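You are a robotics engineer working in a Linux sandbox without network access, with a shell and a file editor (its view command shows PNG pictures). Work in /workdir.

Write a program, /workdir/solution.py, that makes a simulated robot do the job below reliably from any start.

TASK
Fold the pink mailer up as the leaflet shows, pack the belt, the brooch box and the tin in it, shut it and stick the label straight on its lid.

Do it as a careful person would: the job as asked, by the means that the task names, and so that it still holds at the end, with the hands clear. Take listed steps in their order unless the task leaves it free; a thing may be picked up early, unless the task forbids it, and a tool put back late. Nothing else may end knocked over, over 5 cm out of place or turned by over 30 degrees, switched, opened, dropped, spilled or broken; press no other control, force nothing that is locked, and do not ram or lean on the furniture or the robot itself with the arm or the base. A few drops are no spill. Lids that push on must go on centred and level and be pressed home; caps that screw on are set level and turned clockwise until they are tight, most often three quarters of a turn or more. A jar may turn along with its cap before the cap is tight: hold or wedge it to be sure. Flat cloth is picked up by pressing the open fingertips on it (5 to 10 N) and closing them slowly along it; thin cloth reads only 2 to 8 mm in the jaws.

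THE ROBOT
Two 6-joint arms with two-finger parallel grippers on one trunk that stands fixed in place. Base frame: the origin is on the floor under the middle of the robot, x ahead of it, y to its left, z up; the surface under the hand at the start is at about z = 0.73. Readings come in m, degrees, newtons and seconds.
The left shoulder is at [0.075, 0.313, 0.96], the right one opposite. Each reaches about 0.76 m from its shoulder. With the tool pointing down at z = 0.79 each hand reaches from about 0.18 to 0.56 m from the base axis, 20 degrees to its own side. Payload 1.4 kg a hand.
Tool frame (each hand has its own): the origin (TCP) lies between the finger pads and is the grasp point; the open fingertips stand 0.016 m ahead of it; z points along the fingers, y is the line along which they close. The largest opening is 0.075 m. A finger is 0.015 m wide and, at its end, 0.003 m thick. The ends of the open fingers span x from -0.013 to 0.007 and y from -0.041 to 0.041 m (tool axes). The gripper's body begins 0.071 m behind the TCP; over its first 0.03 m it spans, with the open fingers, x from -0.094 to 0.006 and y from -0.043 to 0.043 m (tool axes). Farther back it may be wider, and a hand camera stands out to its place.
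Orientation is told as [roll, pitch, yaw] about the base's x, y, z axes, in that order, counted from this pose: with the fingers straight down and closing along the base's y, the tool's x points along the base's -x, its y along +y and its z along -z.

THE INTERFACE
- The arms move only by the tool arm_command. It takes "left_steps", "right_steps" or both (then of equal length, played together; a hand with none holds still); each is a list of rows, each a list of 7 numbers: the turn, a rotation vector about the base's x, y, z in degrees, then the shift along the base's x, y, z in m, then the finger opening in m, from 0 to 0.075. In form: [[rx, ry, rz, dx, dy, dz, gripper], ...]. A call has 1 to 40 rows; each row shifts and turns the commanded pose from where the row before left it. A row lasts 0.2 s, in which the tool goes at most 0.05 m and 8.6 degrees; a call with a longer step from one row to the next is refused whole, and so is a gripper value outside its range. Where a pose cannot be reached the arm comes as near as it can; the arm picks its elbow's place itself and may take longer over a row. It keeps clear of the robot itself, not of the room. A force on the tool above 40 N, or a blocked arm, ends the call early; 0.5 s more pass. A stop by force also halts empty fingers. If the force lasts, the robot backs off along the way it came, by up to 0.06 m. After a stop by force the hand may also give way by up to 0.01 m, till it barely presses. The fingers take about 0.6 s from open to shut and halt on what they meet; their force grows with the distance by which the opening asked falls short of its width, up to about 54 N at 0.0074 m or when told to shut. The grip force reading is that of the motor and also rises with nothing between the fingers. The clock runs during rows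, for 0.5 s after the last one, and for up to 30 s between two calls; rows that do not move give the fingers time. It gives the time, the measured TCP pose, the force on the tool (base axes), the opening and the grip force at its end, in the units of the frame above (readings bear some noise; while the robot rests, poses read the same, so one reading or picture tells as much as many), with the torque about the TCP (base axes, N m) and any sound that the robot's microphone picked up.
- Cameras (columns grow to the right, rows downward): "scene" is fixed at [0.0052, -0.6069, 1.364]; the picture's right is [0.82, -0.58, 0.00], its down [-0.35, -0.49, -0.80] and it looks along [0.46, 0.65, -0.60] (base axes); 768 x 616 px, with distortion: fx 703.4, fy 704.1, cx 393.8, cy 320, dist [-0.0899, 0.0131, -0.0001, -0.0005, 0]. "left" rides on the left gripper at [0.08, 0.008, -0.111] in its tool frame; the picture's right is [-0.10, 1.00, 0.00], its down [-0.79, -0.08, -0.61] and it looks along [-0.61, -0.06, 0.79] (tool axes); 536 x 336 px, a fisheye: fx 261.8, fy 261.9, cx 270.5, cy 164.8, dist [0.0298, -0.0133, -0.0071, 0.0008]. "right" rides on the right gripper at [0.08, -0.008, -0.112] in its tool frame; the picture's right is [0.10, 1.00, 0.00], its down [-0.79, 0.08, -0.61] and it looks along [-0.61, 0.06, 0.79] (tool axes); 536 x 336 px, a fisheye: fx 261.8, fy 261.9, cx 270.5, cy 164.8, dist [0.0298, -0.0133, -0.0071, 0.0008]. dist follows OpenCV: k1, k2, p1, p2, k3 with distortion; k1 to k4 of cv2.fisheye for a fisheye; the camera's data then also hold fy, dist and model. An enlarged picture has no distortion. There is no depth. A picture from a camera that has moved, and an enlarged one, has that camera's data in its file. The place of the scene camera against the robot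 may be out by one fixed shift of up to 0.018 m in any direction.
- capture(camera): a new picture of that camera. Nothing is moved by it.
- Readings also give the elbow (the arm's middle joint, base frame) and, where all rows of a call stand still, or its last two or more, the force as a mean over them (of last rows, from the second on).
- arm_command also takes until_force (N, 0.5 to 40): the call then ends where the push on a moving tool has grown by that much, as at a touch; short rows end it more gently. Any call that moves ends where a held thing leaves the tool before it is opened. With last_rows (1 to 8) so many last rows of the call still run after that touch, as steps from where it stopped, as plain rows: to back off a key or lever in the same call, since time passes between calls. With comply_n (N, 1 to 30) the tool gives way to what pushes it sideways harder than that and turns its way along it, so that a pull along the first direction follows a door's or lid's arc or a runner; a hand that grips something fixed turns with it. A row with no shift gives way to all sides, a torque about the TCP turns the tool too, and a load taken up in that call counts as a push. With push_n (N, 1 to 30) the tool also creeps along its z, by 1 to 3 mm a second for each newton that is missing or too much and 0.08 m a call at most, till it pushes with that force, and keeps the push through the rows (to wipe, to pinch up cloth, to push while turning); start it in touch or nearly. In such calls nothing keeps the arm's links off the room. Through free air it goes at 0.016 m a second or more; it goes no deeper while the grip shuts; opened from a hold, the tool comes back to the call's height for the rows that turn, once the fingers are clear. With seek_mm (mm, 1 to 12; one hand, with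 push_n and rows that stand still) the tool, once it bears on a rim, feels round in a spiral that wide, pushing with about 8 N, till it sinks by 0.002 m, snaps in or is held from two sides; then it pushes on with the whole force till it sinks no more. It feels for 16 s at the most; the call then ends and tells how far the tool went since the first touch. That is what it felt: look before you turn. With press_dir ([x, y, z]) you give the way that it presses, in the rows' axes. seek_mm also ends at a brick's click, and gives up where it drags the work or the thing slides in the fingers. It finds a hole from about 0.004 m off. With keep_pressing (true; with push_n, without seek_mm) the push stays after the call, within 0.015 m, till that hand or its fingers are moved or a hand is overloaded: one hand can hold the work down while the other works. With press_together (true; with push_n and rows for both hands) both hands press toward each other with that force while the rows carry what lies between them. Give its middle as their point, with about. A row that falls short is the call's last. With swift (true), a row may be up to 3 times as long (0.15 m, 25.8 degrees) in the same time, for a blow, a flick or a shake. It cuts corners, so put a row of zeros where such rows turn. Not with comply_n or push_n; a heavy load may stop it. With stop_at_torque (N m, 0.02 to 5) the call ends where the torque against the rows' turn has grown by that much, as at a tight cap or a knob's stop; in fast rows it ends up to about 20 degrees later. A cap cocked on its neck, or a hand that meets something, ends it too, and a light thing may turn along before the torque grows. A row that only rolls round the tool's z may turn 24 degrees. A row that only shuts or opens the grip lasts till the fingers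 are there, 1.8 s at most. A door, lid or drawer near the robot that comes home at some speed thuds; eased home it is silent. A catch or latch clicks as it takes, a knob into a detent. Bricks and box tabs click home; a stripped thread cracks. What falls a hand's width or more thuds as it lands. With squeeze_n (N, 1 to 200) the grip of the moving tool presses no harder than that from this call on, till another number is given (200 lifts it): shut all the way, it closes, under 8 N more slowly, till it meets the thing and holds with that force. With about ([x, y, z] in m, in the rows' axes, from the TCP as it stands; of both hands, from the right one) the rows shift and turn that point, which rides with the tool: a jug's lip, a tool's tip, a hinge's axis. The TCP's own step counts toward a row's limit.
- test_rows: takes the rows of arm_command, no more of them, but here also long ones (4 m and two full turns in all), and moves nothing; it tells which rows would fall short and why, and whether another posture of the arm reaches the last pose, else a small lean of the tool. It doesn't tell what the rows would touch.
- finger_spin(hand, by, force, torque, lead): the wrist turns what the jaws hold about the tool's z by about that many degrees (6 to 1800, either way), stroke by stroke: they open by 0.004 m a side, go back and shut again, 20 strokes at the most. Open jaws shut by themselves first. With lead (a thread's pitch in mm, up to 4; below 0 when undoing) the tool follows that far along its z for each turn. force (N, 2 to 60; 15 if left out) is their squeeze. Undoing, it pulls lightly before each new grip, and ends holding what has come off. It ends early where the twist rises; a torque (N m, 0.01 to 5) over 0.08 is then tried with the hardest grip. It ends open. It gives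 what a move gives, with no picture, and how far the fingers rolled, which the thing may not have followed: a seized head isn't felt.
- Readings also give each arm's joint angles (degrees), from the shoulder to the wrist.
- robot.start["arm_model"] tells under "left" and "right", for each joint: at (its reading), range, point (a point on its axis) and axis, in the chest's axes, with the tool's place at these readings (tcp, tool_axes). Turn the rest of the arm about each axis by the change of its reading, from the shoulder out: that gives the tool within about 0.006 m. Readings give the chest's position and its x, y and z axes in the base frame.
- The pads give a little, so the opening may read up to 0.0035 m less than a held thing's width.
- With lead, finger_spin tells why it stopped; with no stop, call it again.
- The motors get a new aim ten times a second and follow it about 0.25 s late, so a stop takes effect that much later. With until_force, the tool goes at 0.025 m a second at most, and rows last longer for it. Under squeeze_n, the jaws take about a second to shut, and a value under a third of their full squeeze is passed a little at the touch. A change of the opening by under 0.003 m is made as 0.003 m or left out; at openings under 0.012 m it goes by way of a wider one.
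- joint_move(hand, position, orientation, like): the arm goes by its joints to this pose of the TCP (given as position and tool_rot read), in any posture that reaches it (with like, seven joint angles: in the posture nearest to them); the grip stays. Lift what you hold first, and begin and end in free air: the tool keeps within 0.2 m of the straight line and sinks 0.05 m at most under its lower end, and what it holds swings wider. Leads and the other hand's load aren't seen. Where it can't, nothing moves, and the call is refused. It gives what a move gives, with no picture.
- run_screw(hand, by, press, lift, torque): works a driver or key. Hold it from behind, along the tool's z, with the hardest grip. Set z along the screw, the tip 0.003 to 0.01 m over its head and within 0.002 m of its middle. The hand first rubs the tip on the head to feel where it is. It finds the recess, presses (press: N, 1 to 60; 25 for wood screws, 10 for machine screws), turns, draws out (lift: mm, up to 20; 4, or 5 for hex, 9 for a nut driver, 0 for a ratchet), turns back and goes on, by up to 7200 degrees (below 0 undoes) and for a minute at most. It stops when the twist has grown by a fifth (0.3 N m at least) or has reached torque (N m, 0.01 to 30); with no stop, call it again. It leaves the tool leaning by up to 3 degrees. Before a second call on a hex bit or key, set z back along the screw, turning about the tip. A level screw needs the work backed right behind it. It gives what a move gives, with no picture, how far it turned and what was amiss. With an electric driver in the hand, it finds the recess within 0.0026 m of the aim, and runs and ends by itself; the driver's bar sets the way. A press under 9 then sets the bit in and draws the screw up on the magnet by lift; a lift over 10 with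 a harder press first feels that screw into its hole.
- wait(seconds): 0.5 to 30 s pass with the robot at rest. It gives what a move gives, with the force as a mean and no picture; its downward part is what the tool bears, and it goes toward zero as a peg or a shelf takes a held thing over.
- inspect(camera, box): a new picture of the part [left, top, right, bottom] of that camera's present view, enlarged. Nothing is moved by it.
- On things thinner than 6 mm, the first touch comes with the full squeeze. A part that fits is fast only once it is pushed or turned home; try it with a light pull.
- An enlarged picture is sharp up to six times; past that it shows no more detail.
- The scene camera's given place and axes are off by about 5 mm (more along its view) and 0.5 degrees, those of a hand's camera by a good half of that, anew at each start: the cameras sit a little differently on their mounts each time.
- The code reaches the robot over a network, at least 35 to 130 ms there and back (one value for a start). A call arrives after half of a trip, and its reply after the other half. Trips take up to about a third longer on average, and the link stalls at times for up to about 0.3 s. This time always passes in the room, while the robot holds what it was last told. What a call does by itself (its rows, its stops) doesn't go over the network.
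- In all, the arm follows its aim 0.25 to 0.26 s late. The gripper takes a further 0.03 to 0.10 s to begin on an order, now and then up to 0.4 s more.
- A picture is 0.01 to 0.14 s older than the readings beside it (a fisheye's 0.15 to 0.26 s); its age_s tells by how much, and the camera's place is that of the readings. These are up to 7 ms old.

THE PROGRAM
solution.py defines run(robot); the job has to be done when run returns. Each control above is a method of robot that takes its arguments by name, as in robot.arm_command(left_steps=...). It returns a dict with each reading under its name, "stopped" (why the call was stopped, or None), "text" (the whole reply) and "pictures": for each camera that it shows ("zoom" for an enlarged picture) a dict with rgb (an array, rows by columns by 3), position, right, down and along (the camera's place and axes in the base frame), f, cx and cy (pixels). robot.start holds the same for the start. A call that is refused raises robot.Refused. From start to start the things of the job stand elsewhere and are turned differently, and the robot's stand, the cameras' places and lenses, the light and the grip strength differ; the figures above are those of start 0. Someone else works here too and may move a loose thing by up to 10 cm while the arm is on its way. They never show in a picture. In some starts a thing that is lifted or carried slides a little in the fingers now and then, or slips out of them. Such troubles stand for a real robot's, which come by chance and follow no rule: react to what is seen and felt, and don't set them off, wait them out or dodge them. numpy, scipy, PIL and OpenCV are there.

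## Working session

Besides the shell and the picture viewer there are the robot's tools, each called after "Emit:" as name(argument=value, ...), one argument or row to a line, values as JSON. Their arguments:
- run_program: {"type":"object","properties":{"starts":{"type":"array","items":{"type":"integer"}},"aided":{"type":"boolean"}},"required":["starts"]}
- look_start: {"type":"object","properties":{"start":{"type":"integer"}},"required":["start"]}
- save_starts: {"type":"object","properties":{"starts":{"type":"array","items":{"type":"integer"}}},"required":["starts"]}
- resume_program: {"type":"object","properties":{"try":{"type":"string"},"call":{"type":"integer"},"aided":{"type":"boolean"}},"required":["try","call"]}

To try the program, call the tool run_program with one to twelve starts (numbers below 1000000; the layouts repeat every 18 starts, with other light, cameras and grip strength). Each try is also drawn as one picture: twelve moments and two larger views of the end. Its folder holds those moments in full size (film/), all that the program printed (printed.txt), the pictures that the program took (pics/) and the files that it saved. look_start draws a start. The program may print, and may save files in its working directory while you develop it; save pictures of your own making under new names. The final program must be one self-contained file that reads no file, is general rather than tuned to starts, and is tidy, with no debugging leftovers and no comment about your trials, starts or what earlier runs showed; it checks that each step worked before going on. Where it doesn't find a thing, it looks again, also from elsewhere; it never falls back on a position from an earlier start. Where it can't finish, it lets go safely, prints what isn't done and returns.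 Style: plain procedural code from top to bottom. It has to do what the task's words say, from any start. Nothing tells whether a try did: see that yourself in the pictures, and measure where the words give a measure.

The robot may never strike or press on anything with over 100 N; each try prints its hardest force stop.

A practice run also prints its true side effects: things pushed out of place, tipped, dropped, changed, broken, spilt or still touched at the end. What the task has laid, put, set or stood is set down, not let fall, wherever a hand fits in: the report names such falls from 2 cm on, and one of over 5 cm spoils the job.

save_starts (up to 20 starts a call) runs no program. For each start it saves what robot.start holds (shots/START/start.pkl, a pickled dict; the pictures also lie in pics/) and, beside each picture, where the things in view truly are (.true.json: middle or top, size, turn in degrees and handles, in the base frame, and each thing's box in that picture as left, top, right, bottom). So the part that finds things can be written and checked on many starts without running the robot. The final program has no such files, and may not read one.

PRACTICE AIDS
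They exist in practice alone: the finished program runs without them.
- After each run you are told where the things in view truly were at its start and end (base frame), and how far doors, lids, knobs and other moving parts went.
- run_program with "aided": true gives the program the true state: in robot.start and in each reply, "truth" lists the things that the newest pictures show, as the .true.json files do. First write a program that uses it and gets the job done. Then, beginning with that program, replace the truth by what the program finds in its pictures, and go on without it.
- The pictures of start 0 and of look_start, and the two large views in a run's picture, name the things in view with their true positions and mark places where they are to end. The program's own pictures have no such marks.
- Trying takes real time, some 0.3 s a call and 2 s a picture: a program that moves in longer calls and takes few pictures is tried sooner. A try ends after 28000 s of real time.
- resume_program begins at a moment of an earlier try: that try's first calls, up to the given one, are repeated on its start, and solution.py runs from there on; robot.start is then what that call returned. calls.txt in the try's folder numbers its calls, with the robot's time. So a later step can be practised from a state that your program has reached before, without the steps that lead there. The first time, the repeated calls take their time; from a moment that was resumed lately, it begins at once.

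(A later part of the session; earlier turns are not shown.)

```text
truly, at the end (base frame, m): pink mailer middle [0.39, -0.085, 0.731], turned -90.0 degrees; belt middle [0.529, 0.12, 0.744], turned -4.0 degrees; pink mailer inside top [0.394, -0.085, 0.733], turned -90.0 degrees; brooch box middle [0.535, 0.2, 0.744], turned 0.0 degrees; tin middle [0.54, 0.279, 0.744], turned -4.0 degrees; label middle [0.462, -0.37, 0.805], turned -107.0 degrees; pink mailer right inner wall middle [0.389, -0.271, 0.732], turned to 0.2 degrees (shut 90.0, open 0.0); pink mailer right wall top middle [0.389, -0.238, 0.732], turned to -0.3 degrees (shut 90.0, open 0.0); pink mailer right front ear middle [0.355, -0.17, 0.763], turned to 90.4 degrees (shut 90.0, open 0.0); pink mailer right outer wall middle [0.389, -0.204, 0.732], turned to 0.3 degrees (shut 90.0, open 0.0); label feeder middle [0.505, -0.383, 0.767], turned -107.0 degrees; pink mailer right back ear middle [0.438, -0.172, 0.769], turned to 86.4 degrees (shut 90.0, open 0.0); pink mailer right lid wing middle [0.502, -0.185, 0.829], turned to 0.8 degrees (shut 90.0, open 0.0); pink mailer front wall middle [0.332, -0.085, 0.761], turned to 82.5 degrees (shut 90.0, open 0.0); pink mailer left inner wall middle [0.391, 0.101, 0.732], turned to 0.2 degrees (shut 90.0, open 0.0); pink mailer lid middle [0.503, -0.086, 0.829], turned to -0.7 degrees (shut 90.0, open 0.0)
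truly, parts that move: pink mailer right front ear turns from 90 (shut) to 0 (open) degrees: -0 at the start, -12 to 160.4 on the way, 90.4 at the end; pink mailer right outer wall turns from 90 (shut) to 0 (open) degrees: -0 at the start, -0 to 2.8 on the way, 0.3 at the end; pink mailer front wall turns from 90 (shut) to 0 (open) degrees: 0 at the start, 0 to 140.7 on the way, 82.5 at the end; pink mailer right wall top turns from 90 (shut) to 0 (open) degrees: 0 at the start, -0.5 to 4.3 on the way, -0.3 at the end; pink mailer right inner wall turns from 90 (shut) to 0 (open) degrees: 0 at the start, 0 to 0.5 on the way, 0.2 at the end; pink mailer right back ear turns from 90 (shut) to 0 (open) degrees: 0 at the start, -1.4 to 154.2 on the way, 86.4 at the end; pink mailer back wall turns from 90 (shut) to 0 (open) degrees: -0 at the start, -0.1 to 140.8 on the way, 59.2 at the end; pink mailer left front ear turns from 90 (shut) to 0 (open) degrees: -0 at the start, -12 to 156.5 on the way, 87.7 at the end
FAILED do_left_ears Failed('it did not work in several tries')

start 70: the program ran to its end; ended at 1929 s after 1731 calls; force stops 0; side effects: none; picture: runs/092_start70/film.png
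truly, at the start (base frame, m): pink mailer middle [0.414, -0.095, 0.731], turned -99.0 degrees; belt middle [0.361, 0.319, 0.744], turned -96.0 degrees; pink mailer inside top [0.418, -0.096, 0.733], turned -99.0 degrees; brooch box middle [0.44, 0.311, 0.744], turned -92.0 degrees; tin middle [0.52, 0.304, 0.744], turned -96.0 degrees; label middle [0.493, -0.339, 0.805], turned -94.0 degrees; pink mailer right inner wall middle [0.384, -0.279, 0.731], turned to 0.0 degrees (shut 90.0, open 0.0); pink mailer right wall top middle [0.389, -0.246, 0.731], turned to 0.0 degrees (shut 90.0, open 0.0); order tray middle [0.44, 0.311, 0.736], turned -96.0 degrees; pink mailer right front ear middle [0.314, -0.189, 0.731], turned to -0.0 degrees (shut 90.0, open 0.0); label feeder middle [0.538, -0.342, 0.767], turned -94.0 degrees; pink mailer right outer wall middle [0.395, -0.213, 0.731], turned to -0.0 degrees (shut 90.0, open 0.0); pink mailer right back ear middle [0.478, -0.216, 0.731], turned to 0.0 degrees (shut 90.0, open 0.0); pink mailer right lid wing middle [0.564, -0.22, 0.731], turned to 0.0 degrees (shut 90.0, open 0.0); pink mailer front wall middle [0.33, -0.082, 0.731], turned to 0.0 degrees (shut 90.0, open 0.0)
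truly, at the end (base frame, m): label middle [0.393, -0.041, 0.792], turned -91.0 degrees; order tray middle [0.44, 0.311, 0.736], turned -96.0 degrees; label feeder middle [0.538, -0.342, 0.767], turned -94.0 degrees; pink mailer right wall top middle [0.388, -0.099, 0.793], turned to 90.2 degrees (shut 90.0, open 0.0); pink mailer left wall top middle [0.389, 0.071, 0.793], turned to 85.8 degrees (shut 90.0, open 0.0); pink mailer right outer wall middle [0.388, -0.103, 0.762], turned to 89.5 degrees (shut 90.0, open 0.0); pink mailer right inner wall middle [0.388, -0.095, 0.763], turned to 89.1 degrees (shut 90.0, open 0.0); pink mailer right lid wing middle [0.389, -0.09, 0.768], turned to 93.8 degrees (shut 90.0, open 0.0); pink mailer left outer wall middle [0.389, 0.074, 0.762], turned to 89.6 degrees (shut 90.0, open 0.0); pink mailer left inner wall middle [0.389, 0.067, 0.763], turned to 93.5 degrees (shut 90.0, open 0.0); pink mailer left lid wing middle [0.39, 0.062, 0.768], turned to 91.8 degrees (shut 90.0, open 0.0); pink mailer front wall middle [0.334, -0.014, 0.762], turned to 89.3 degrees (shut 90.0, open 0.0); pink mailer tuck flap middle [0.337, -0.014, 0.761], turned to 88.2 degrees (shut 90.0, open 0.0); pink mailer lid middle [0.389, -0.014, 0.79], turned to 91.4 degrees (shut 90.0, open 0.0)
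truly, parts that move: pink mailer right inner wall turns from 90 (shut) to 0 (open) degrees: 0 at the start, 0 to 106.6 on the way, 89.1 at the end; pink mailer right wall top turns from 90 (shut) to 0 (open) degrees: 0 at the start, -0.4 to 98.2 on the way, 90.2 at the end; pink mailer right front ear turns from 90 (shut) to 0 (open) degrees: -0 at the start, -13.5 to 159.8 on the way, 89.5 at the end; pink mailer right outer wall turns from 90 (shut) to 0 (open) degrees: -0 at the start, -0.1 to 90.4 on the way, 89.5 at the end; pink mailer right back ear turns from 90 (shut) to 0 (open) degrees: 0 at the start, -8.7 to 165.3 on the way, 89.5 at the end; pink mailer right lid wing turns from 90 (shut) to 0 (open) degrees: 0 at the start, -0.6 to 166.5 on the way, 93.8 at the end; pink mailer front wall turns from 90 (shut) to 0 (open) degrees: 0 at the start, 0 to 141.4 on the way, 89.3 at the end; pink mailer left inner wall turns from 90 (shut) to 0 (open) degrees: 0 at the start, 0 to 109.9 on the way, 93.5 at the end

start 71: the program ran to its end; ended at 102 s after 83 calls; force stops 0; side effects: none; picture: runs/092_start71/film.png
truly, at the start (base frame, m): pink mailer middle [0.442, -0.047, 0.731], turned -81.0 degrees; belt middle [0.737, 0.32, 0.744], turned 81.0 degrees; pink mailer inside top [0.446, -0.047, 0.733], turned -81.0 degrees; brooch box middle [0.658, 0.333, 0.744], turned 85.0 degrees; tin middle [0.579, 0.346, 0.744], turned 81.0 degrees; label middle [0.542, -0.24, 0.805], turned -121.0 degrees; pink mailer right inner wall middle [0.47, -0.232, 0.731], turned to 0.0 degrees (shut 90.0, open 0.0); label feeder middle [0.58, -0.263, 0.767], turned -121.0 degrees; pink mailer right wall top middle [0.465, -0.199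, 0.731], turned to 0.0 degrees (shut 90.0, open 0.0); pink mailer right front ear middle [0.376, -0.167, 0.731], turned to -0.0 degrees (shut 90.0, open 0.0); pink mailer right outer wall middle [0.46, -0.165, 0.731], turned to -0.0 degrees (shut 90.0, open 0.0); yellow t-shirt middle [0.685, -0.525, 0.736], its own corners (two of the hem, then the upper outer ends) [[0.519, -0.649, 0.732], [0.851, -0.649, 0.732], [0.754, -0.546, 0.735], [0.616, -0.541, 0.735]], the middle of its top edge [0.685, -0.625, 0.736], 51% lying open; pink mailer right back ear middle [0.541, -0.143, 0.731], turned to 0.0 degrees (shut 90.0, open 0.0)
truly, at the end (base frame, m): pink mailer middle [0.442, -0.047, 0.731], turned -81.0 degrees; belt middle [0.737, 0.32, 0.744], turned 81.0 degrees; pink mailer inside top [0.446, -0.047, 0.733], turned -81.0 degrees; brooch box middle [0.658, 0.333, 0.744], turned 85.0 degrees; tin middle [0.579, 0.346, 0.744], turned 81.0 degrees; label middle [0.542, -0.24, 0.805], turned -121.0 degrees; pink mailer right front ear middle [0.376, -0.167, 0.731], turned to -0.0 degrees (shut 90.0, open 0.0); pink mailer right inner wall middle [0.47, -0.232, 0.731], turned to 0.0 degrees (shut 90.0, open 0.0); pink mailer right wall top middle [0.465, -0.199, 0.731], turned to 0.0 degrees (shut 90.0, open 0.0); pink mailer left inner wall middle [0.415, 0.137, 0.731], turned to 0.0 degrees (shut 90.0, open 0.0); pink mailer right outer wall middle [0.46, -0.165, 0.731], turned to -0.0 degrees (shut 90.0, open 0.0); pink mailer left wall top middle [0.42, 0.104, 0.731], turned to 0.0 degrees (shut 90.0, open 0.0); label feeder middle [0.58, -0.263, 0.767], turned -121.0 degrees; pink mailer front wall middle [0.359, -0.06, 0.731], turned to 0.0 degrees (shut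 90.0, open 0.0); pink mailer left front ear middle [0.344, 0.048, 0.731], turned to -0.0 degrees (shut 90.0, open 0.0); pink mailer left outer wall middle [0.425, 0.07, 0.731], turned to -0.0 degrees (shut 90.0, open 0.0)
truly, parts that move: pink mailer right inner wall turns from 90 (shut) to 0 (open) degrees: 0 at the start, 0 to 0 on the way, 0 at the end; pink mailer right wall top turns from 90 (shut) to 0 (open) degrees: 0 at the start, 0 to 0 on the way, 0 at the end; pink mailer right front ear turns from 90 (shut) to 0 (open) degrees: -0 at the start, -0 to -0 on the way, -0 at the end; pink mailer right outer wall turns from 90 (shut) to 0 (open) degrees: -0 at the start, -0 to -0 on the way, -0 at the end; pink mailer right back ear turns from 90 (shut) to 0 (open) degrees: 0 at the start, 0 to 0 on the way, 0 at the end; pink mailer left inner wall turns from 90 (shut) to 0 (open) degrees: 0 at the start, 0 to 0 on the way, 0 at the end; pink mailer left wall top turns from 90 (shut) to 0 (open) degrees: 0 at the start, 0 to 0 on the way, 0 at the end; pink mailer left front ear turns from 90 (shut) to 0 (open) degrees: -0 at the start, -0 to -0 on the way, -0 at the end
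FAILED get_ready Failed("the left hand's camera does not make out the mailer")

start 72: the program ran to its end; ended at 1760 s after 1588 calls; force stops 3, the hardest at 40 N; side effects: none; picture: runs/092_start72/film.png
truly, at the start (base frame, m): pink mailer middle [0.393, -0.079, 0.731], turned -114.0 degrees; belt middle [0.543, 0.235, 0.744], turned 26.0 degrees; pink mailer inside top [0.397, -0.081, 0.733], turned -114.0 degrees; brooch box middle [0.507, 0.307, 0.744], turned 30.0 degrees; tin middle [0.472, 0.378, 0.744], turned 26.0 degrees; label middle [0.451, -0.351, 0.805], turned -120.0 degrees; pink mailer front wall middle [0.317, -0.045, 0.731], turned to 0.0 degrees (shut 90.0, open 0.0); pink mailer right front ear middle [0.273, -0.144, 0.731], turned to -0.0 degrees (shut 90.0, open 0.0); pink mailer right outer wall middle [0.345, -0.188, 0.731], turned to -0.0 degrees (shut 90.0, open 0.0); pink mailer right wall top middle [0.331, -0.219, 0.731], turned to 0.0 degrees (shut 90.0, open 0.0); pink mailer back wall middle [0.471, -0.114, 0.731], turned to -0.0 degrees (shut 90.0, open 0.0); pink mailer right inner wall middle [0.318, -0.249, 0.731], turned to 0.0 degrees (shut 90.0, open 0.0); pink mailer right back ear middle [0.425, -0.212, 0.731], turned to 0.0 degrees (shut 90.0, open 0.0); pink mailer left front ear middle [0.362, 0.054, 0.731], turned to -0.0 degrees (shut 90.0, open 0.0); pink mailer left outer wall middle [0.442, 0.03, 0.731], turned to -0.0 degrees (shut 90.0, open 0.0); pink mailer left wall top middle [0.456, 0.06, 0.731], turned to 0.0 degrees (shut 90.0, open 0.0)
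truly, at the end (base frame, m): pink mailer middle [0.364, 0.014, 0.731], turned -88.0 degrees; belt middle [0.543, 0.235, 0.744], turned 26.0 degrees; pink mailer inside top [0.368, 0.014, 0.733], turned -88.0 degrees; brooch box middle [0.507, 0.307, 0.744], turned 30.0 degrees; tin middle [0.472, 0.378, 0.744], turned 26.0 degrees; label middle [0.451, -0.351, 0.805], turned -120.0 degrees; label feeder middle [0.49, -0.373, 0.767], turned -120.0 degrees; pink mailer right wall top middle [0.37, -0.133, 0.744], turned to 112.8 degrees (shut 90.0, open 0.0); pink mailer left lid wing middle [0.412, 0.115, 0.845], turned to 0.0 degrees (shut 90.0, open 0.0); pink mailer right lid wing middle [0.421, -0.084, 0.845], turned to -0.8 degrees (shut 90.0, open 0.0); pink mailer left wall top middle [0.361, 0.099, 0.793], turned to 88.9 degrees (shut 90.0, open 0.0); pink mailer right inner wall middle [0.369, -0.102, 0.741], turned to 69.5 degrees (shut 90.0, open 0.0); pink mailer right outer wall middle [0.369, -0.105, 0.737], turned to 9.4 degrees (shut 90.0, open 0.0); order tray middle [0.507, 0.307, 0.736], turned 26.0 degrees; pink mailer right front ear middle [0.338, -0.069, 0.76], turned to 98.4 degrees (shut 90.0, open 0.0); pink mailer left outer wall middle [0.361, 0.102, 0.762], turned to 89.6 degrees (shut 90.0, open 0.0)
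truly, parts that move: pink mailer front wall turns from 90 (shut) to 0 (open) degrees: 0 at the start, 0 to 141.8 on the way, 91.2 at the end; pink mailer right front ear turns from 90 (shut) to 0 (open) degrees: -0 at the start, -14.3 to 160.9 on the way, 98.4 at the end; pink mailer right outer wall turns from 90 (shut) to 0 (open) degrees: -0 at the start, -0.9 to 81.8 on the way, 9.4 at the end; pink mailer right wall top turns from 90 (shut) to 0 (open) degrees: 0 at the start, -0.3 to 157.7 on the way, 112.8 at the end; pink mailer back wall turns from 90 (shut) to 0 (open) degrees: -0 at the start, -0 to 141.1 on the way, 91.2 at the end; pink mailer right inner wall turns from 90 (shut) to 0 (open) degrees: 0 at the start, 0 to 84.7 on the way, 69.5 at the end; pink mailer right back ear turns from 90 (shut) to 0 (open) degrees: 0 at the start, -10.3 to 158.9 on the way, 98.4 at the end; pink mailer left front ear turns from 90 (shut) to 0 (open) degrees: -0 at the start, -14.3 to 160.5 on the way, 89.5 at the end
Trouble: an arm was stopped: stopped in row 29 (right hand): the force on the tool passed its limit at 40 N (the readings are from after the stop); the commanded pose is now the measured one
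Trouble: the right side's tabs did not click
Trouble: the right side's tabs did not click
Trouble: the right side's tabs did not click
FAILED do_right_side Failed('it did not work in several tries')

start 73: the program ran to its end; ended at 1589 s after 1503 calls; force stops 0; side effects: none; picture: runs/092_start73/film.png
truly, at the start (base frame, m): pink mailer middle [0.47, -0.051, 0.731], turned -54.0 degrees; belt middle [0.566, 0.288, 0.744], turned 66.0 degrees; pink mailer inside top [0.473, -0.048, 0.733], turned -54.0 degrees; brooch box middle [0.492, 0.32, 0.744], turned 70.0 degrees; tin middle [0.419, 0.352, 0.744], turned 66.0 degrees; label middle [0.54, -0.382, 0.805], turned -89.0 degrees; label feeder middle [0.585, -0.381, 0.767], turned -89.0 degrees; pink mailer right front ear middle [0.467, -0.187, 0.731], turned to -0.0 degrees (shut 90.0, open 0.0); yellow t-shirt middle [0.685, -0.575, 0.736], its own corners (two of the hem, then the upper outer ends) [[0.519, -0.699, 0.732], [0.851, -0.699, 0.732], [0.754, -0.596, 0.735], [0.616, -0.591, 0.735]], the middle of its top edge [0.685, -0.675, 0.736], 51% lying open; order tray middle [0.492, 0.32, 0.736], turned 66.0 degrees; pink mailer right inner wall middle [0.58, -0.201, 0.731], turned to 0.0 degrees (shut 90.0, open 0.0); pink mailer right wall top middle [0.56, -0.174, 0.731], turned to 0.0 degrees (shut 90.0, open 0.0); pink mailer right outer wall middle [0.54, -0.147, 0.731], turned to -0.0 degrees (shut 90.0, open 0.0); pink mailer front wall middle [0.402, -0.1, 0.731], turned to 0.0 degrees (shut 90.0, open 0.0)
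truly, at the end (base frame, m): pink mailer middle [0.369, -0.037, 0.731], turned -91.0 degrees; belt middle [0.566, 0.288, 0.744], turned 66.0 degrees; pink mailer inside top [0.373, -0.037, 0.733], turned -91.0 degrees; brooch box middle [0.492, 0.32, 0.744], turned 70.0 degrees; tin middle [0.419, 0.352, 0.744], turned 66.0 degrees; label middle [0.54, -0.382, 0.805], turned -89.0 degrees; pink mailer right inner wall middle [0.366, -0.176, 0.806], turned to 9.9 degrees (shut 90.0, open 0.0); pink mailer right wall top middle [0.366, -0.173, 0.773], turned to 37.4 degrees (shut 90.0, open 0.0); pink mailer right lid wing middle [0.419, -0.137, 0.845], turned to 0.2 degrees (shut 90.0, open 0.0); pink mailer right outer wall middle [0.366, -0.149, 0.751], turned to 38.7 degrees (shut 90.0, open 0.0); order tray middle [0.492, 0.32, 0.736], turned 66.0 degrees; pink mailer right front ear middle [0.337, -0.122, 0.76], turned to 86.6 degrees (shut 90.0, open 0.0); pink mailer right back ear middle [0.397, -0.122, 0.76], turned to 91.2 degrees (shut 90.0, open 0.0); pink mailer left lid wing middle [0.424, 0.062, 0.845], turned to -0.0 degrees (shut 90.0, open 0.0); pink mailer tuck flap middle [0.42, -0.038, 0.924], turned to 0.1 degrees (shut 90.0, open 0.0); pink mailer left wall top middle [0.371, 0.049, 0.793], turned to 88.0 degrees (shut 90.0, open 0.0)
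truly, parts that move: pink mailer right front ear turns from 90 (shut) to 0 (open) degrees: -0 at the start, -11.9 to 160.3 on the way, 86.6 at the end; pink mailer right inner wall turns from 90 (shut) to 0 (open) degrees: 0 at the start, -3.7 to 58.9 on the way, 9.9 at the end; pink mailer right wall top turns from 90 (shut) to 0 (open) degrees: 0 at the start, -0.2 to 109.7 on the way, 37.4 at the end; pink mailer right outer wall turns from 90 (shut) to 0 (open) degrees: -0 at the start, -0.9 to 90.4 on the way, 38.7 at the end; pink mailer front wall turns from 90 (shut) to 0 (open) degrees: 0 at the start, 0 to 140.6 on the way, 91.2 at the end; pink mailer left inner wall turns from 90 (shut) to 0 (open) degrees: 0 at the start, 0 to 106.7 on the way, 91.3 at the end; pink mailer left wall top turns from 90 (shut) to 0 (open) degrees: 0 at the start, -0.2 to 90.7 on the way, 88 at the end; pink mailer left outer wall turns from 90 (shut) to 0 (open) degrees: -0 at the start, -0.5 to 90.4 on the way, 89.6 at the end
Trouble: the arms cannot make a move: right hand would fall short: row 24, 25, 26 (row 24: the arm would meet the other arm; short by 0.005 m and 0.0 degrees; no clear posture reaches the last pose from here; it does with the tool turned by [8.0, -12.0, 5.0] degrees about the base axes)
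Trouble: the right side's tabs did not click
Trouble: the left hand did not get hold of its side wall
Trouble: the right side's tabs did not click
Trouble: the right side's tabs did not click
FAILED do_right_side Failed('it did not work in several tries')

start 74: the program ran to its end; ended at 2457 s after 2055 calls; force stops 0; side effects: none; picture: runs/092_start74/film.png
truly, at the start (base frame, m): pink mailer middle [0.272, 0.052, 0.731], turned -105.0 degrees; belt middle [0.188, 0.49, 0.744], turned -145.0 degrees; pink mailer inside top [0.276, 0.051, 0.733], turned -105.0 degrees; brooch box middle [0.234, 0.425, 0.744], turned -141.0 degrees; tin middle [0.28, 0.36, 0.744], turned -145.0 degrees; label middle [0.34, -0.265, 0.805], turned -69.0 degrees; label feeder middle [0.382, -0.249, 0.767], turned -69.0 degrees; yellow t-shirt middle [0.485, -0.475, 0.736], its own corners (two of the hem, then the upper outer ends) [[0.319, -0.599, 0.732], [0.651, -0.599, 0.732], [0.554, -0.496, 0.735], [0.416, -0.491, 0.735]], the middle of its top edge [0.485, -0.575, 0.736], 51% lying open; order tray middle [0.234, 0.425, 0.736], turned -145.0 degrees; pink mailer left inner wall middle [0.322, 0.231, 0.731], turned to 0.0 degrees (shut 90.0, open 0.0); pink mailer left wall top middle [0.313, 0.199, 0.731], turned to 0.0 degrees (shut 90.0, open 0.0); pink mailer right lid wing middle [0.408, -0.088, 0.731], turned to 0.0 degrees (shut 90.0, open 0.0); pink mailer left outer wall middle [0.304, 0.167, 0.731], turned to -0.0 degrees (shut 90.0, open 0.0); pink mailer right inner wall middle [0.223, -0.128, 0.731], turned to 0.0 degrees (shut 90.0, open 0.0); pink mailer left front ear middle [0.221, 0.179, 0.731], turned to -0.0 degrees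 (shut 90.0, open 0.0); pink mailer right back ear middle [0.324, -0.075, 0.731], turned to 0.0 degrees (shut 90.0, open 0.0)
truly, at the end (base frame, m): label middle [0.374, -0.02, 0.792], turned -78.0 degrees; order tray middle [0.234, 0.425, 0.736], turned -145.0 degrees; label feeder middle [0.382, -0.249, 0.767], turned -69.0 degrees; yellow t-shirt middle [0.485, -0.475, 0.736], its own corners (two of the hem, then the upper outer ends) [[0.319, -0.599, 0.732], [0.651, -0.599, 0.732], [0.554, -0.496, 0.735], [0.416, -0.491, 0.735]], the middle of its top edge [0.485, -0.575, 0.736], 51% lying open; pink mailer left wall top middle [0.348, 0.089, 0.793], turned to 88.7 degrees (shut 90.0, open 0.0); pink mailer left outer wall middle [0.348, 0.092, 0.762], turned to 89.5 degrees (shut 90.0, open 0.0); pink mailer left inner wall middle [0.349, 0.085, 0.763], turned to 90.6 degrees (shut 90.0, open 0.0); pink mailer left lid wing middle [0.351, 0.081, 0.768], turned to 90.9 degrees (shut 90.0, open 0.0); pink mailer right wall top middle [0.386, -0.078, 0.793], turned to 89.0 degrees (shut 90.0, open 0.0); pink mailer right outer wall middle [0.386, -0.081, 0.762], turned to 89.5 degrees (shut 90.0, open 0.0); pink mailer right inner wall middle [0.385, -0.074, 0.763], turned to 90.4 degrees (shut 90.0, open 0.0); pink mailer right lid wing middle [0.385, -0.07, 0.768], turned to 89.0 degrees (shut 90.0, open 0.0); pink mailer lid middle [0.367, 0.006, 0.79], turned to 91.4 degrees (shut 90.0, open 0.0); pink mailer front wall middle [0.314, -0.006, 0.762], turned to 89.2 degrees (shut 90.0, open 0.0); pink mailer tuck flap middle [0.317, -0.006, 0.761], turned to 88.2 degrees (shut 90.0, open 0.0); pink mailer back wall middle [0.419, 0.017, 0.762], turned to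 91.2 degrees (shut 90.0, open 0.0)
truly, parts that move: pink mailer left inner wall turns from 90 (shut) to 0 (open) degrees: 0 at the start, 0 to 107.2 on the way, 90.6 at the end; pink mailer left wall top turns from 90 (shut) to 0 (open) degrees: 0 at the start, -0.2 to 92.3 on the way, 88.7 at the end; pink mailer right lid wing turns from 90 (shut) to 0 (open) degrees: 0 at the start, -0.6 to 156.1 on the way, 89 at the end; pink mailer left outer wall turns from 90 (shut) to 0 (open) degrees: -0 at the start, -0 to 90.3 on the way, 89.5 at the end; pink mailer right inner wall turns from 90 (shut) to 0 (open) degrees: 0 at the start, -0.2 to 108.1 on the way, 90.4 at the end; pink mailer left front ear turns from 90 (shut) to 0 (open) degrees: -0 at the start, -0.7 to 155.9 on the way, 89.5 at the end; pink mailer right back ear turns from 90 (shut) to 0 (open) degrees: 0 at the start, -11.9 to 158.3 on the way, 89.5 at the end; pink mailer left back ear turns from 90 (shut) to 0 (open) degrees: 0 at the start, -11.9 to 161.5 on the way, 89.5 at the end

start 75: the program ran to its end; ended at 2214 s after 1860 calls; force stops 0; side effects: none; picture: runs/092_start75/film.png
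truly, at the start (base frame, m): pink mailer middle [0.342, -0.03, 0.731], turned -108.0 degrees; belt middle [0.349, 0.296, 0.744], turned -5.0 degrees; pink mailer inside top [0.346, -0.031, 0.733], turned -108.0 degrees; brooch box middle [0.355, 0.376, 0.744], turned -1.0 degrees; tin middle [0.362, 0.456, 0.744], turned -5.0 degrees; label middle [0.427, -0.259, 0.805], turned -116.0 degrees; pink mailer front wall middle [0.262, -0.004, 0.731], turned to 0.0 degrees (shut 90.0, open 0.0); pink mailer right front ear middle [0.229, -0.107, 0.731], turned to -0.0 degrees (shut 90.0, open 0.0); pink mailer left inner wall middle [0.401, 0.147, 0.731], turned to 0.0 degrees (shut 90.0, open 0.0); pink mailer right outer wall middle [0.305, -0.143, 0.731], turned to -0.0 degrees (shut 90.0, open 0.0); pink mailer left front ear middle [0.298, 0.099, 0.731], turned to -0.0 degrees (shut 90.0, open 0.0); pink mailer left wall top middle [0.39, 0.115, 0.731], turned to 0.0 degrees (shut 90.0, open 0.0); order tray middle [0.355, 0.376, 0.736], turned -5.0 degrees; pink mailer right wall top middle [0.294, -0.175, 0.731], turned to 0.0 degrees (shut 90.0, open 0.0); pink mailer left outer wall middle [0.38, 0.083, 0.731], turned to -0.0 degrees (shut 90.0, open 0.0); pink mailer back wall middle [0.423, -0.057, 0.731], turned to -0.0 degrees (shut 90.0, open 0.0)
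truly, at the end (base frame, m): pink mailer middle [0.402, -0.008, 0.731], turned -94.0 degrees; belt middle [0.431, 0.035, 0.741], turned 22.0 degrees; pink mailer inside top [0.406, -0.008, 0.733], turned -94.0 degrees; brooch box middle [0.426, -0.052, 0.741], turned -86.0 degrees; tin middle [0.38, -0.002, 0.741], turned -7.0 degrees; label middle [0.427, -0.259, 0.805], turned -116.0 degrees; order tray middle [0.355, 0.376, 0.736], turned -5.0 degrees; label feeder middle [0.467, -0.278, 0.767], turned -116.0 degrees; pink mailer right lid wing middle [0.451, -0.111, 0.845], turned to -0.4 degrees (shut 90.0, open 0.0); pink mailer right wall top middle [0.397, -0.093, 0.793], turned to 89.3 degrees (shut 90.0, open 0.0); pink mailer left lid wing middle [0.463, 0.088, 0.845], turned to -0.1 degrees (shut 90.0, open 0.0); pink mailer left wall top middle [0.407, 0.077, 0.793], turned to 82.5 degrees (shut 90.0, open 0.0); pink mailer right outer wall middle [0.396, -0.096, 0.762], turned to 89.5 degrees (shut 90.0, open 0.0); pink mailer left outer wall middle [0.407, 0.08, 0.762], turned to 89.6 degrees (shut 90.0, open 0.0); pink mailer right inner wall middle [0.397, -0.089, 0.763], turned to 90.0 degrees (shut 90.0, open 0.0); pink mailer left inner wall middle [0.407, 0.073, 0.763], turned to 96.7 degrees (shut 90.0, open 0.0)
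truly, parts that move: pink mailer front wall turns from 90 (shut) to 0 (open) degrees: 0 at the start, 0 to 136.6 on the way, 89.9 at the end; pink mailer right front ear turns from 90 (shut) to 0 (open) degrees: -0 at the start, -3.8 to 160.7 on the way, 89.5 at the end; pink mailer left inner wall turns from 90 (shut) to 0 (open) degrees: 0 at the start, 0 to 110.4 on the way, 96.7 at the end; pink mailer right outer wall turns from 90 (shut) to 0 (open) degrees: -0 at the start, -2 to 90.4 on the way, 89.5 at the end; pink mailer left front ear turns from 90 (shut) to 0 (open) degrees: -0 at the start, -3.8 to 154.5 on the way, 89.5 at the end; pink mailer left wall top turns from 90 (shut) to 0 (open) degrees: 0 at the start, -0.2 to 83.9 on the way, 82.5 at the end; pink mailer right wall top turns from 90 (shut) to 0 (open) degrees: 0 at the start, -0.4 to 98.2 on the way, 89.3 at the end; pink mailer left outer wall turns from 90 (shut) to 0 (open) degrees: -0 at the start, -0 to 90.2 on the way, 89.6 at the end
Trouble: the brooch box is not where it was
FAILED do_left_flaps Failed('it did not work in several tries')
```

```bash
cd /workdir; ls runs | tail -15; for s in 64 72 73 66 75 69 71; do echo "--- $s"; grep -E "^[0-9]+ (STOP|TROUBLE)" runs/092_start$s/log.txt | grep -v "held thing" | cut -c1-220 | head -12; done; wc -l src/*.py
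```

```text
089_start63
090_start49
091_start52
092_start64
092_start65
092_start66
092_start67
092_start68
092_start69
092_start70
092_start71
092_start72
092_start73
092_start74
092_start75
--- 64
895 STOP turned down the arms cannot make a move: right hand would fall short: row 14, 15, 16, 17 (row 14: the arm would meet the other arm; short by 0.005 m and 1.0 degre
896 STOP turned down the arms cannot make a move: right hand would fall short: row 20 (row 20: the arm would meet the other arm; short by 0.006 m and 1.0 degrees; no clear
897 STOP turned down the arms cannot make a move: right hand would fall short: row 19 (row 19: the arm would meet the other arm; short by 0.006 m and 2.0 degrees; no clear
898 STOP turned down the arms cannot make a move: right hand would fall short: row 33, 34, 35 (row 33: the arm would meet the other arm; short by 0.018 m and 2.0 degrees; 
899 STOP turned down the arms cannot make a move: right hand would fall short: row 19 (row 19: the arm would meet the other arm; short by 0.009 m and 2.0 degrees; no clear
899 TROUBLE the arms cannot make a move: right hand would fall short: row 19 (row 19: the arm would meet the other arm; short by 0.009 m and 2.0 degrees; no clear posture reaches the last pose from here; it does with the
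970 STOP stopped in row 4 (right hand): the arm was blocked; the commanded pose
972 STOP stopped in row 25 (right hand): the force on the tool passed its limit
974 STOP stopped in row 25 (right hand): the force on the tool passed its limit
974 TROUBLE an arm was stopped: stopped in row 25 (right hand): the force on the tool passed its limit at 41 N (the readings are from after the stop); the commanded pose is now the measured one
1173 TROUBLE the right side's tabs did not click
1374 TROUBLE the right side's tabs did not click
--- 72
946 STOP stopped in row 4 (right hand): the force on the tool passed its limit 
948 STOP stopped in row 25 (right hand): the force on the tool passed its limit
950 STOP stopped in row 29 (right hand): the force on the tool passed its limit
950 TROUBLE an arm was stopped: stopped in row 29 (right hand): the force on the tool passed its limit at 40 N (the readings are from after the stop); the commanded pose is now the measured one
1161 TROUBLE the right side's tabs did not click
1352 TROUBLE the right side's tabs did not click
1553 TROUBLE the right side's tabs did not click
--- 73
929 STOP turned down the arms cannot make a move: right hand would fall short: row 27, 28, 29 (row 27: the arm would meet the other arm; short by 0.008 m and 1.0 degrees; 
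930 STOP turned down the arms cannot make a move: right hand would fall short: row 34, 35, 36 (row 34: the arm would meet the other arm; short by 0.008 m and 0.0 degrees; 
931 STOP turned down the arms cannot make a move: right hand would fall short: row 21, 22 (row 21: the arm would meet the other arm; short by 0.012 m and 0.0 degrees; no c
932 STOP turned down the arms cannot make a move: right hand would fall short: row 35 (row 35: the arm would meet the other arm; short by 0.007 m and 1.0 degrees; no clear
933 STOP turned down the arms cannot make a move: right hand would fall short: row 24, 25, 26 (row 24: the arm would meet the other arm; short by 0.005 m and 0.0 degrees; 
933 TROUBLE the arms cannot make a move: right hand would fall short: row 24, 25, 26 (row 24: the arm would meet the other arm; short by 0.005 m and 0.0 degrees; no clear posture reaches the last pose from here; it does 
1023 TROUBLE the right side's tabs did not click
1074 TROUBLE the left hand did not get hold of its side wall
1267 TROUBLE the right side's tabs did not click
1468 TROUBLE the right side's tabs did not click
--- 66
--- 75
1113 TROUBLE the brooch box is not where it was
--- 69
--- 71
   171 src/10_geometry.py
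   205 src/20_motion.py
   375 src/30_model.py
   263 src/40_vision.py
   188 src/44_fit.py
    45 src/45_look.py
   144 src/47_things.py
    89 src/50_start.py
   210 src/60_moves.py
   199 src/70_place.py
   391 src/75_fold.py
   392 src/80_pack.py
    95 src/99_run.py
  2767 total
```

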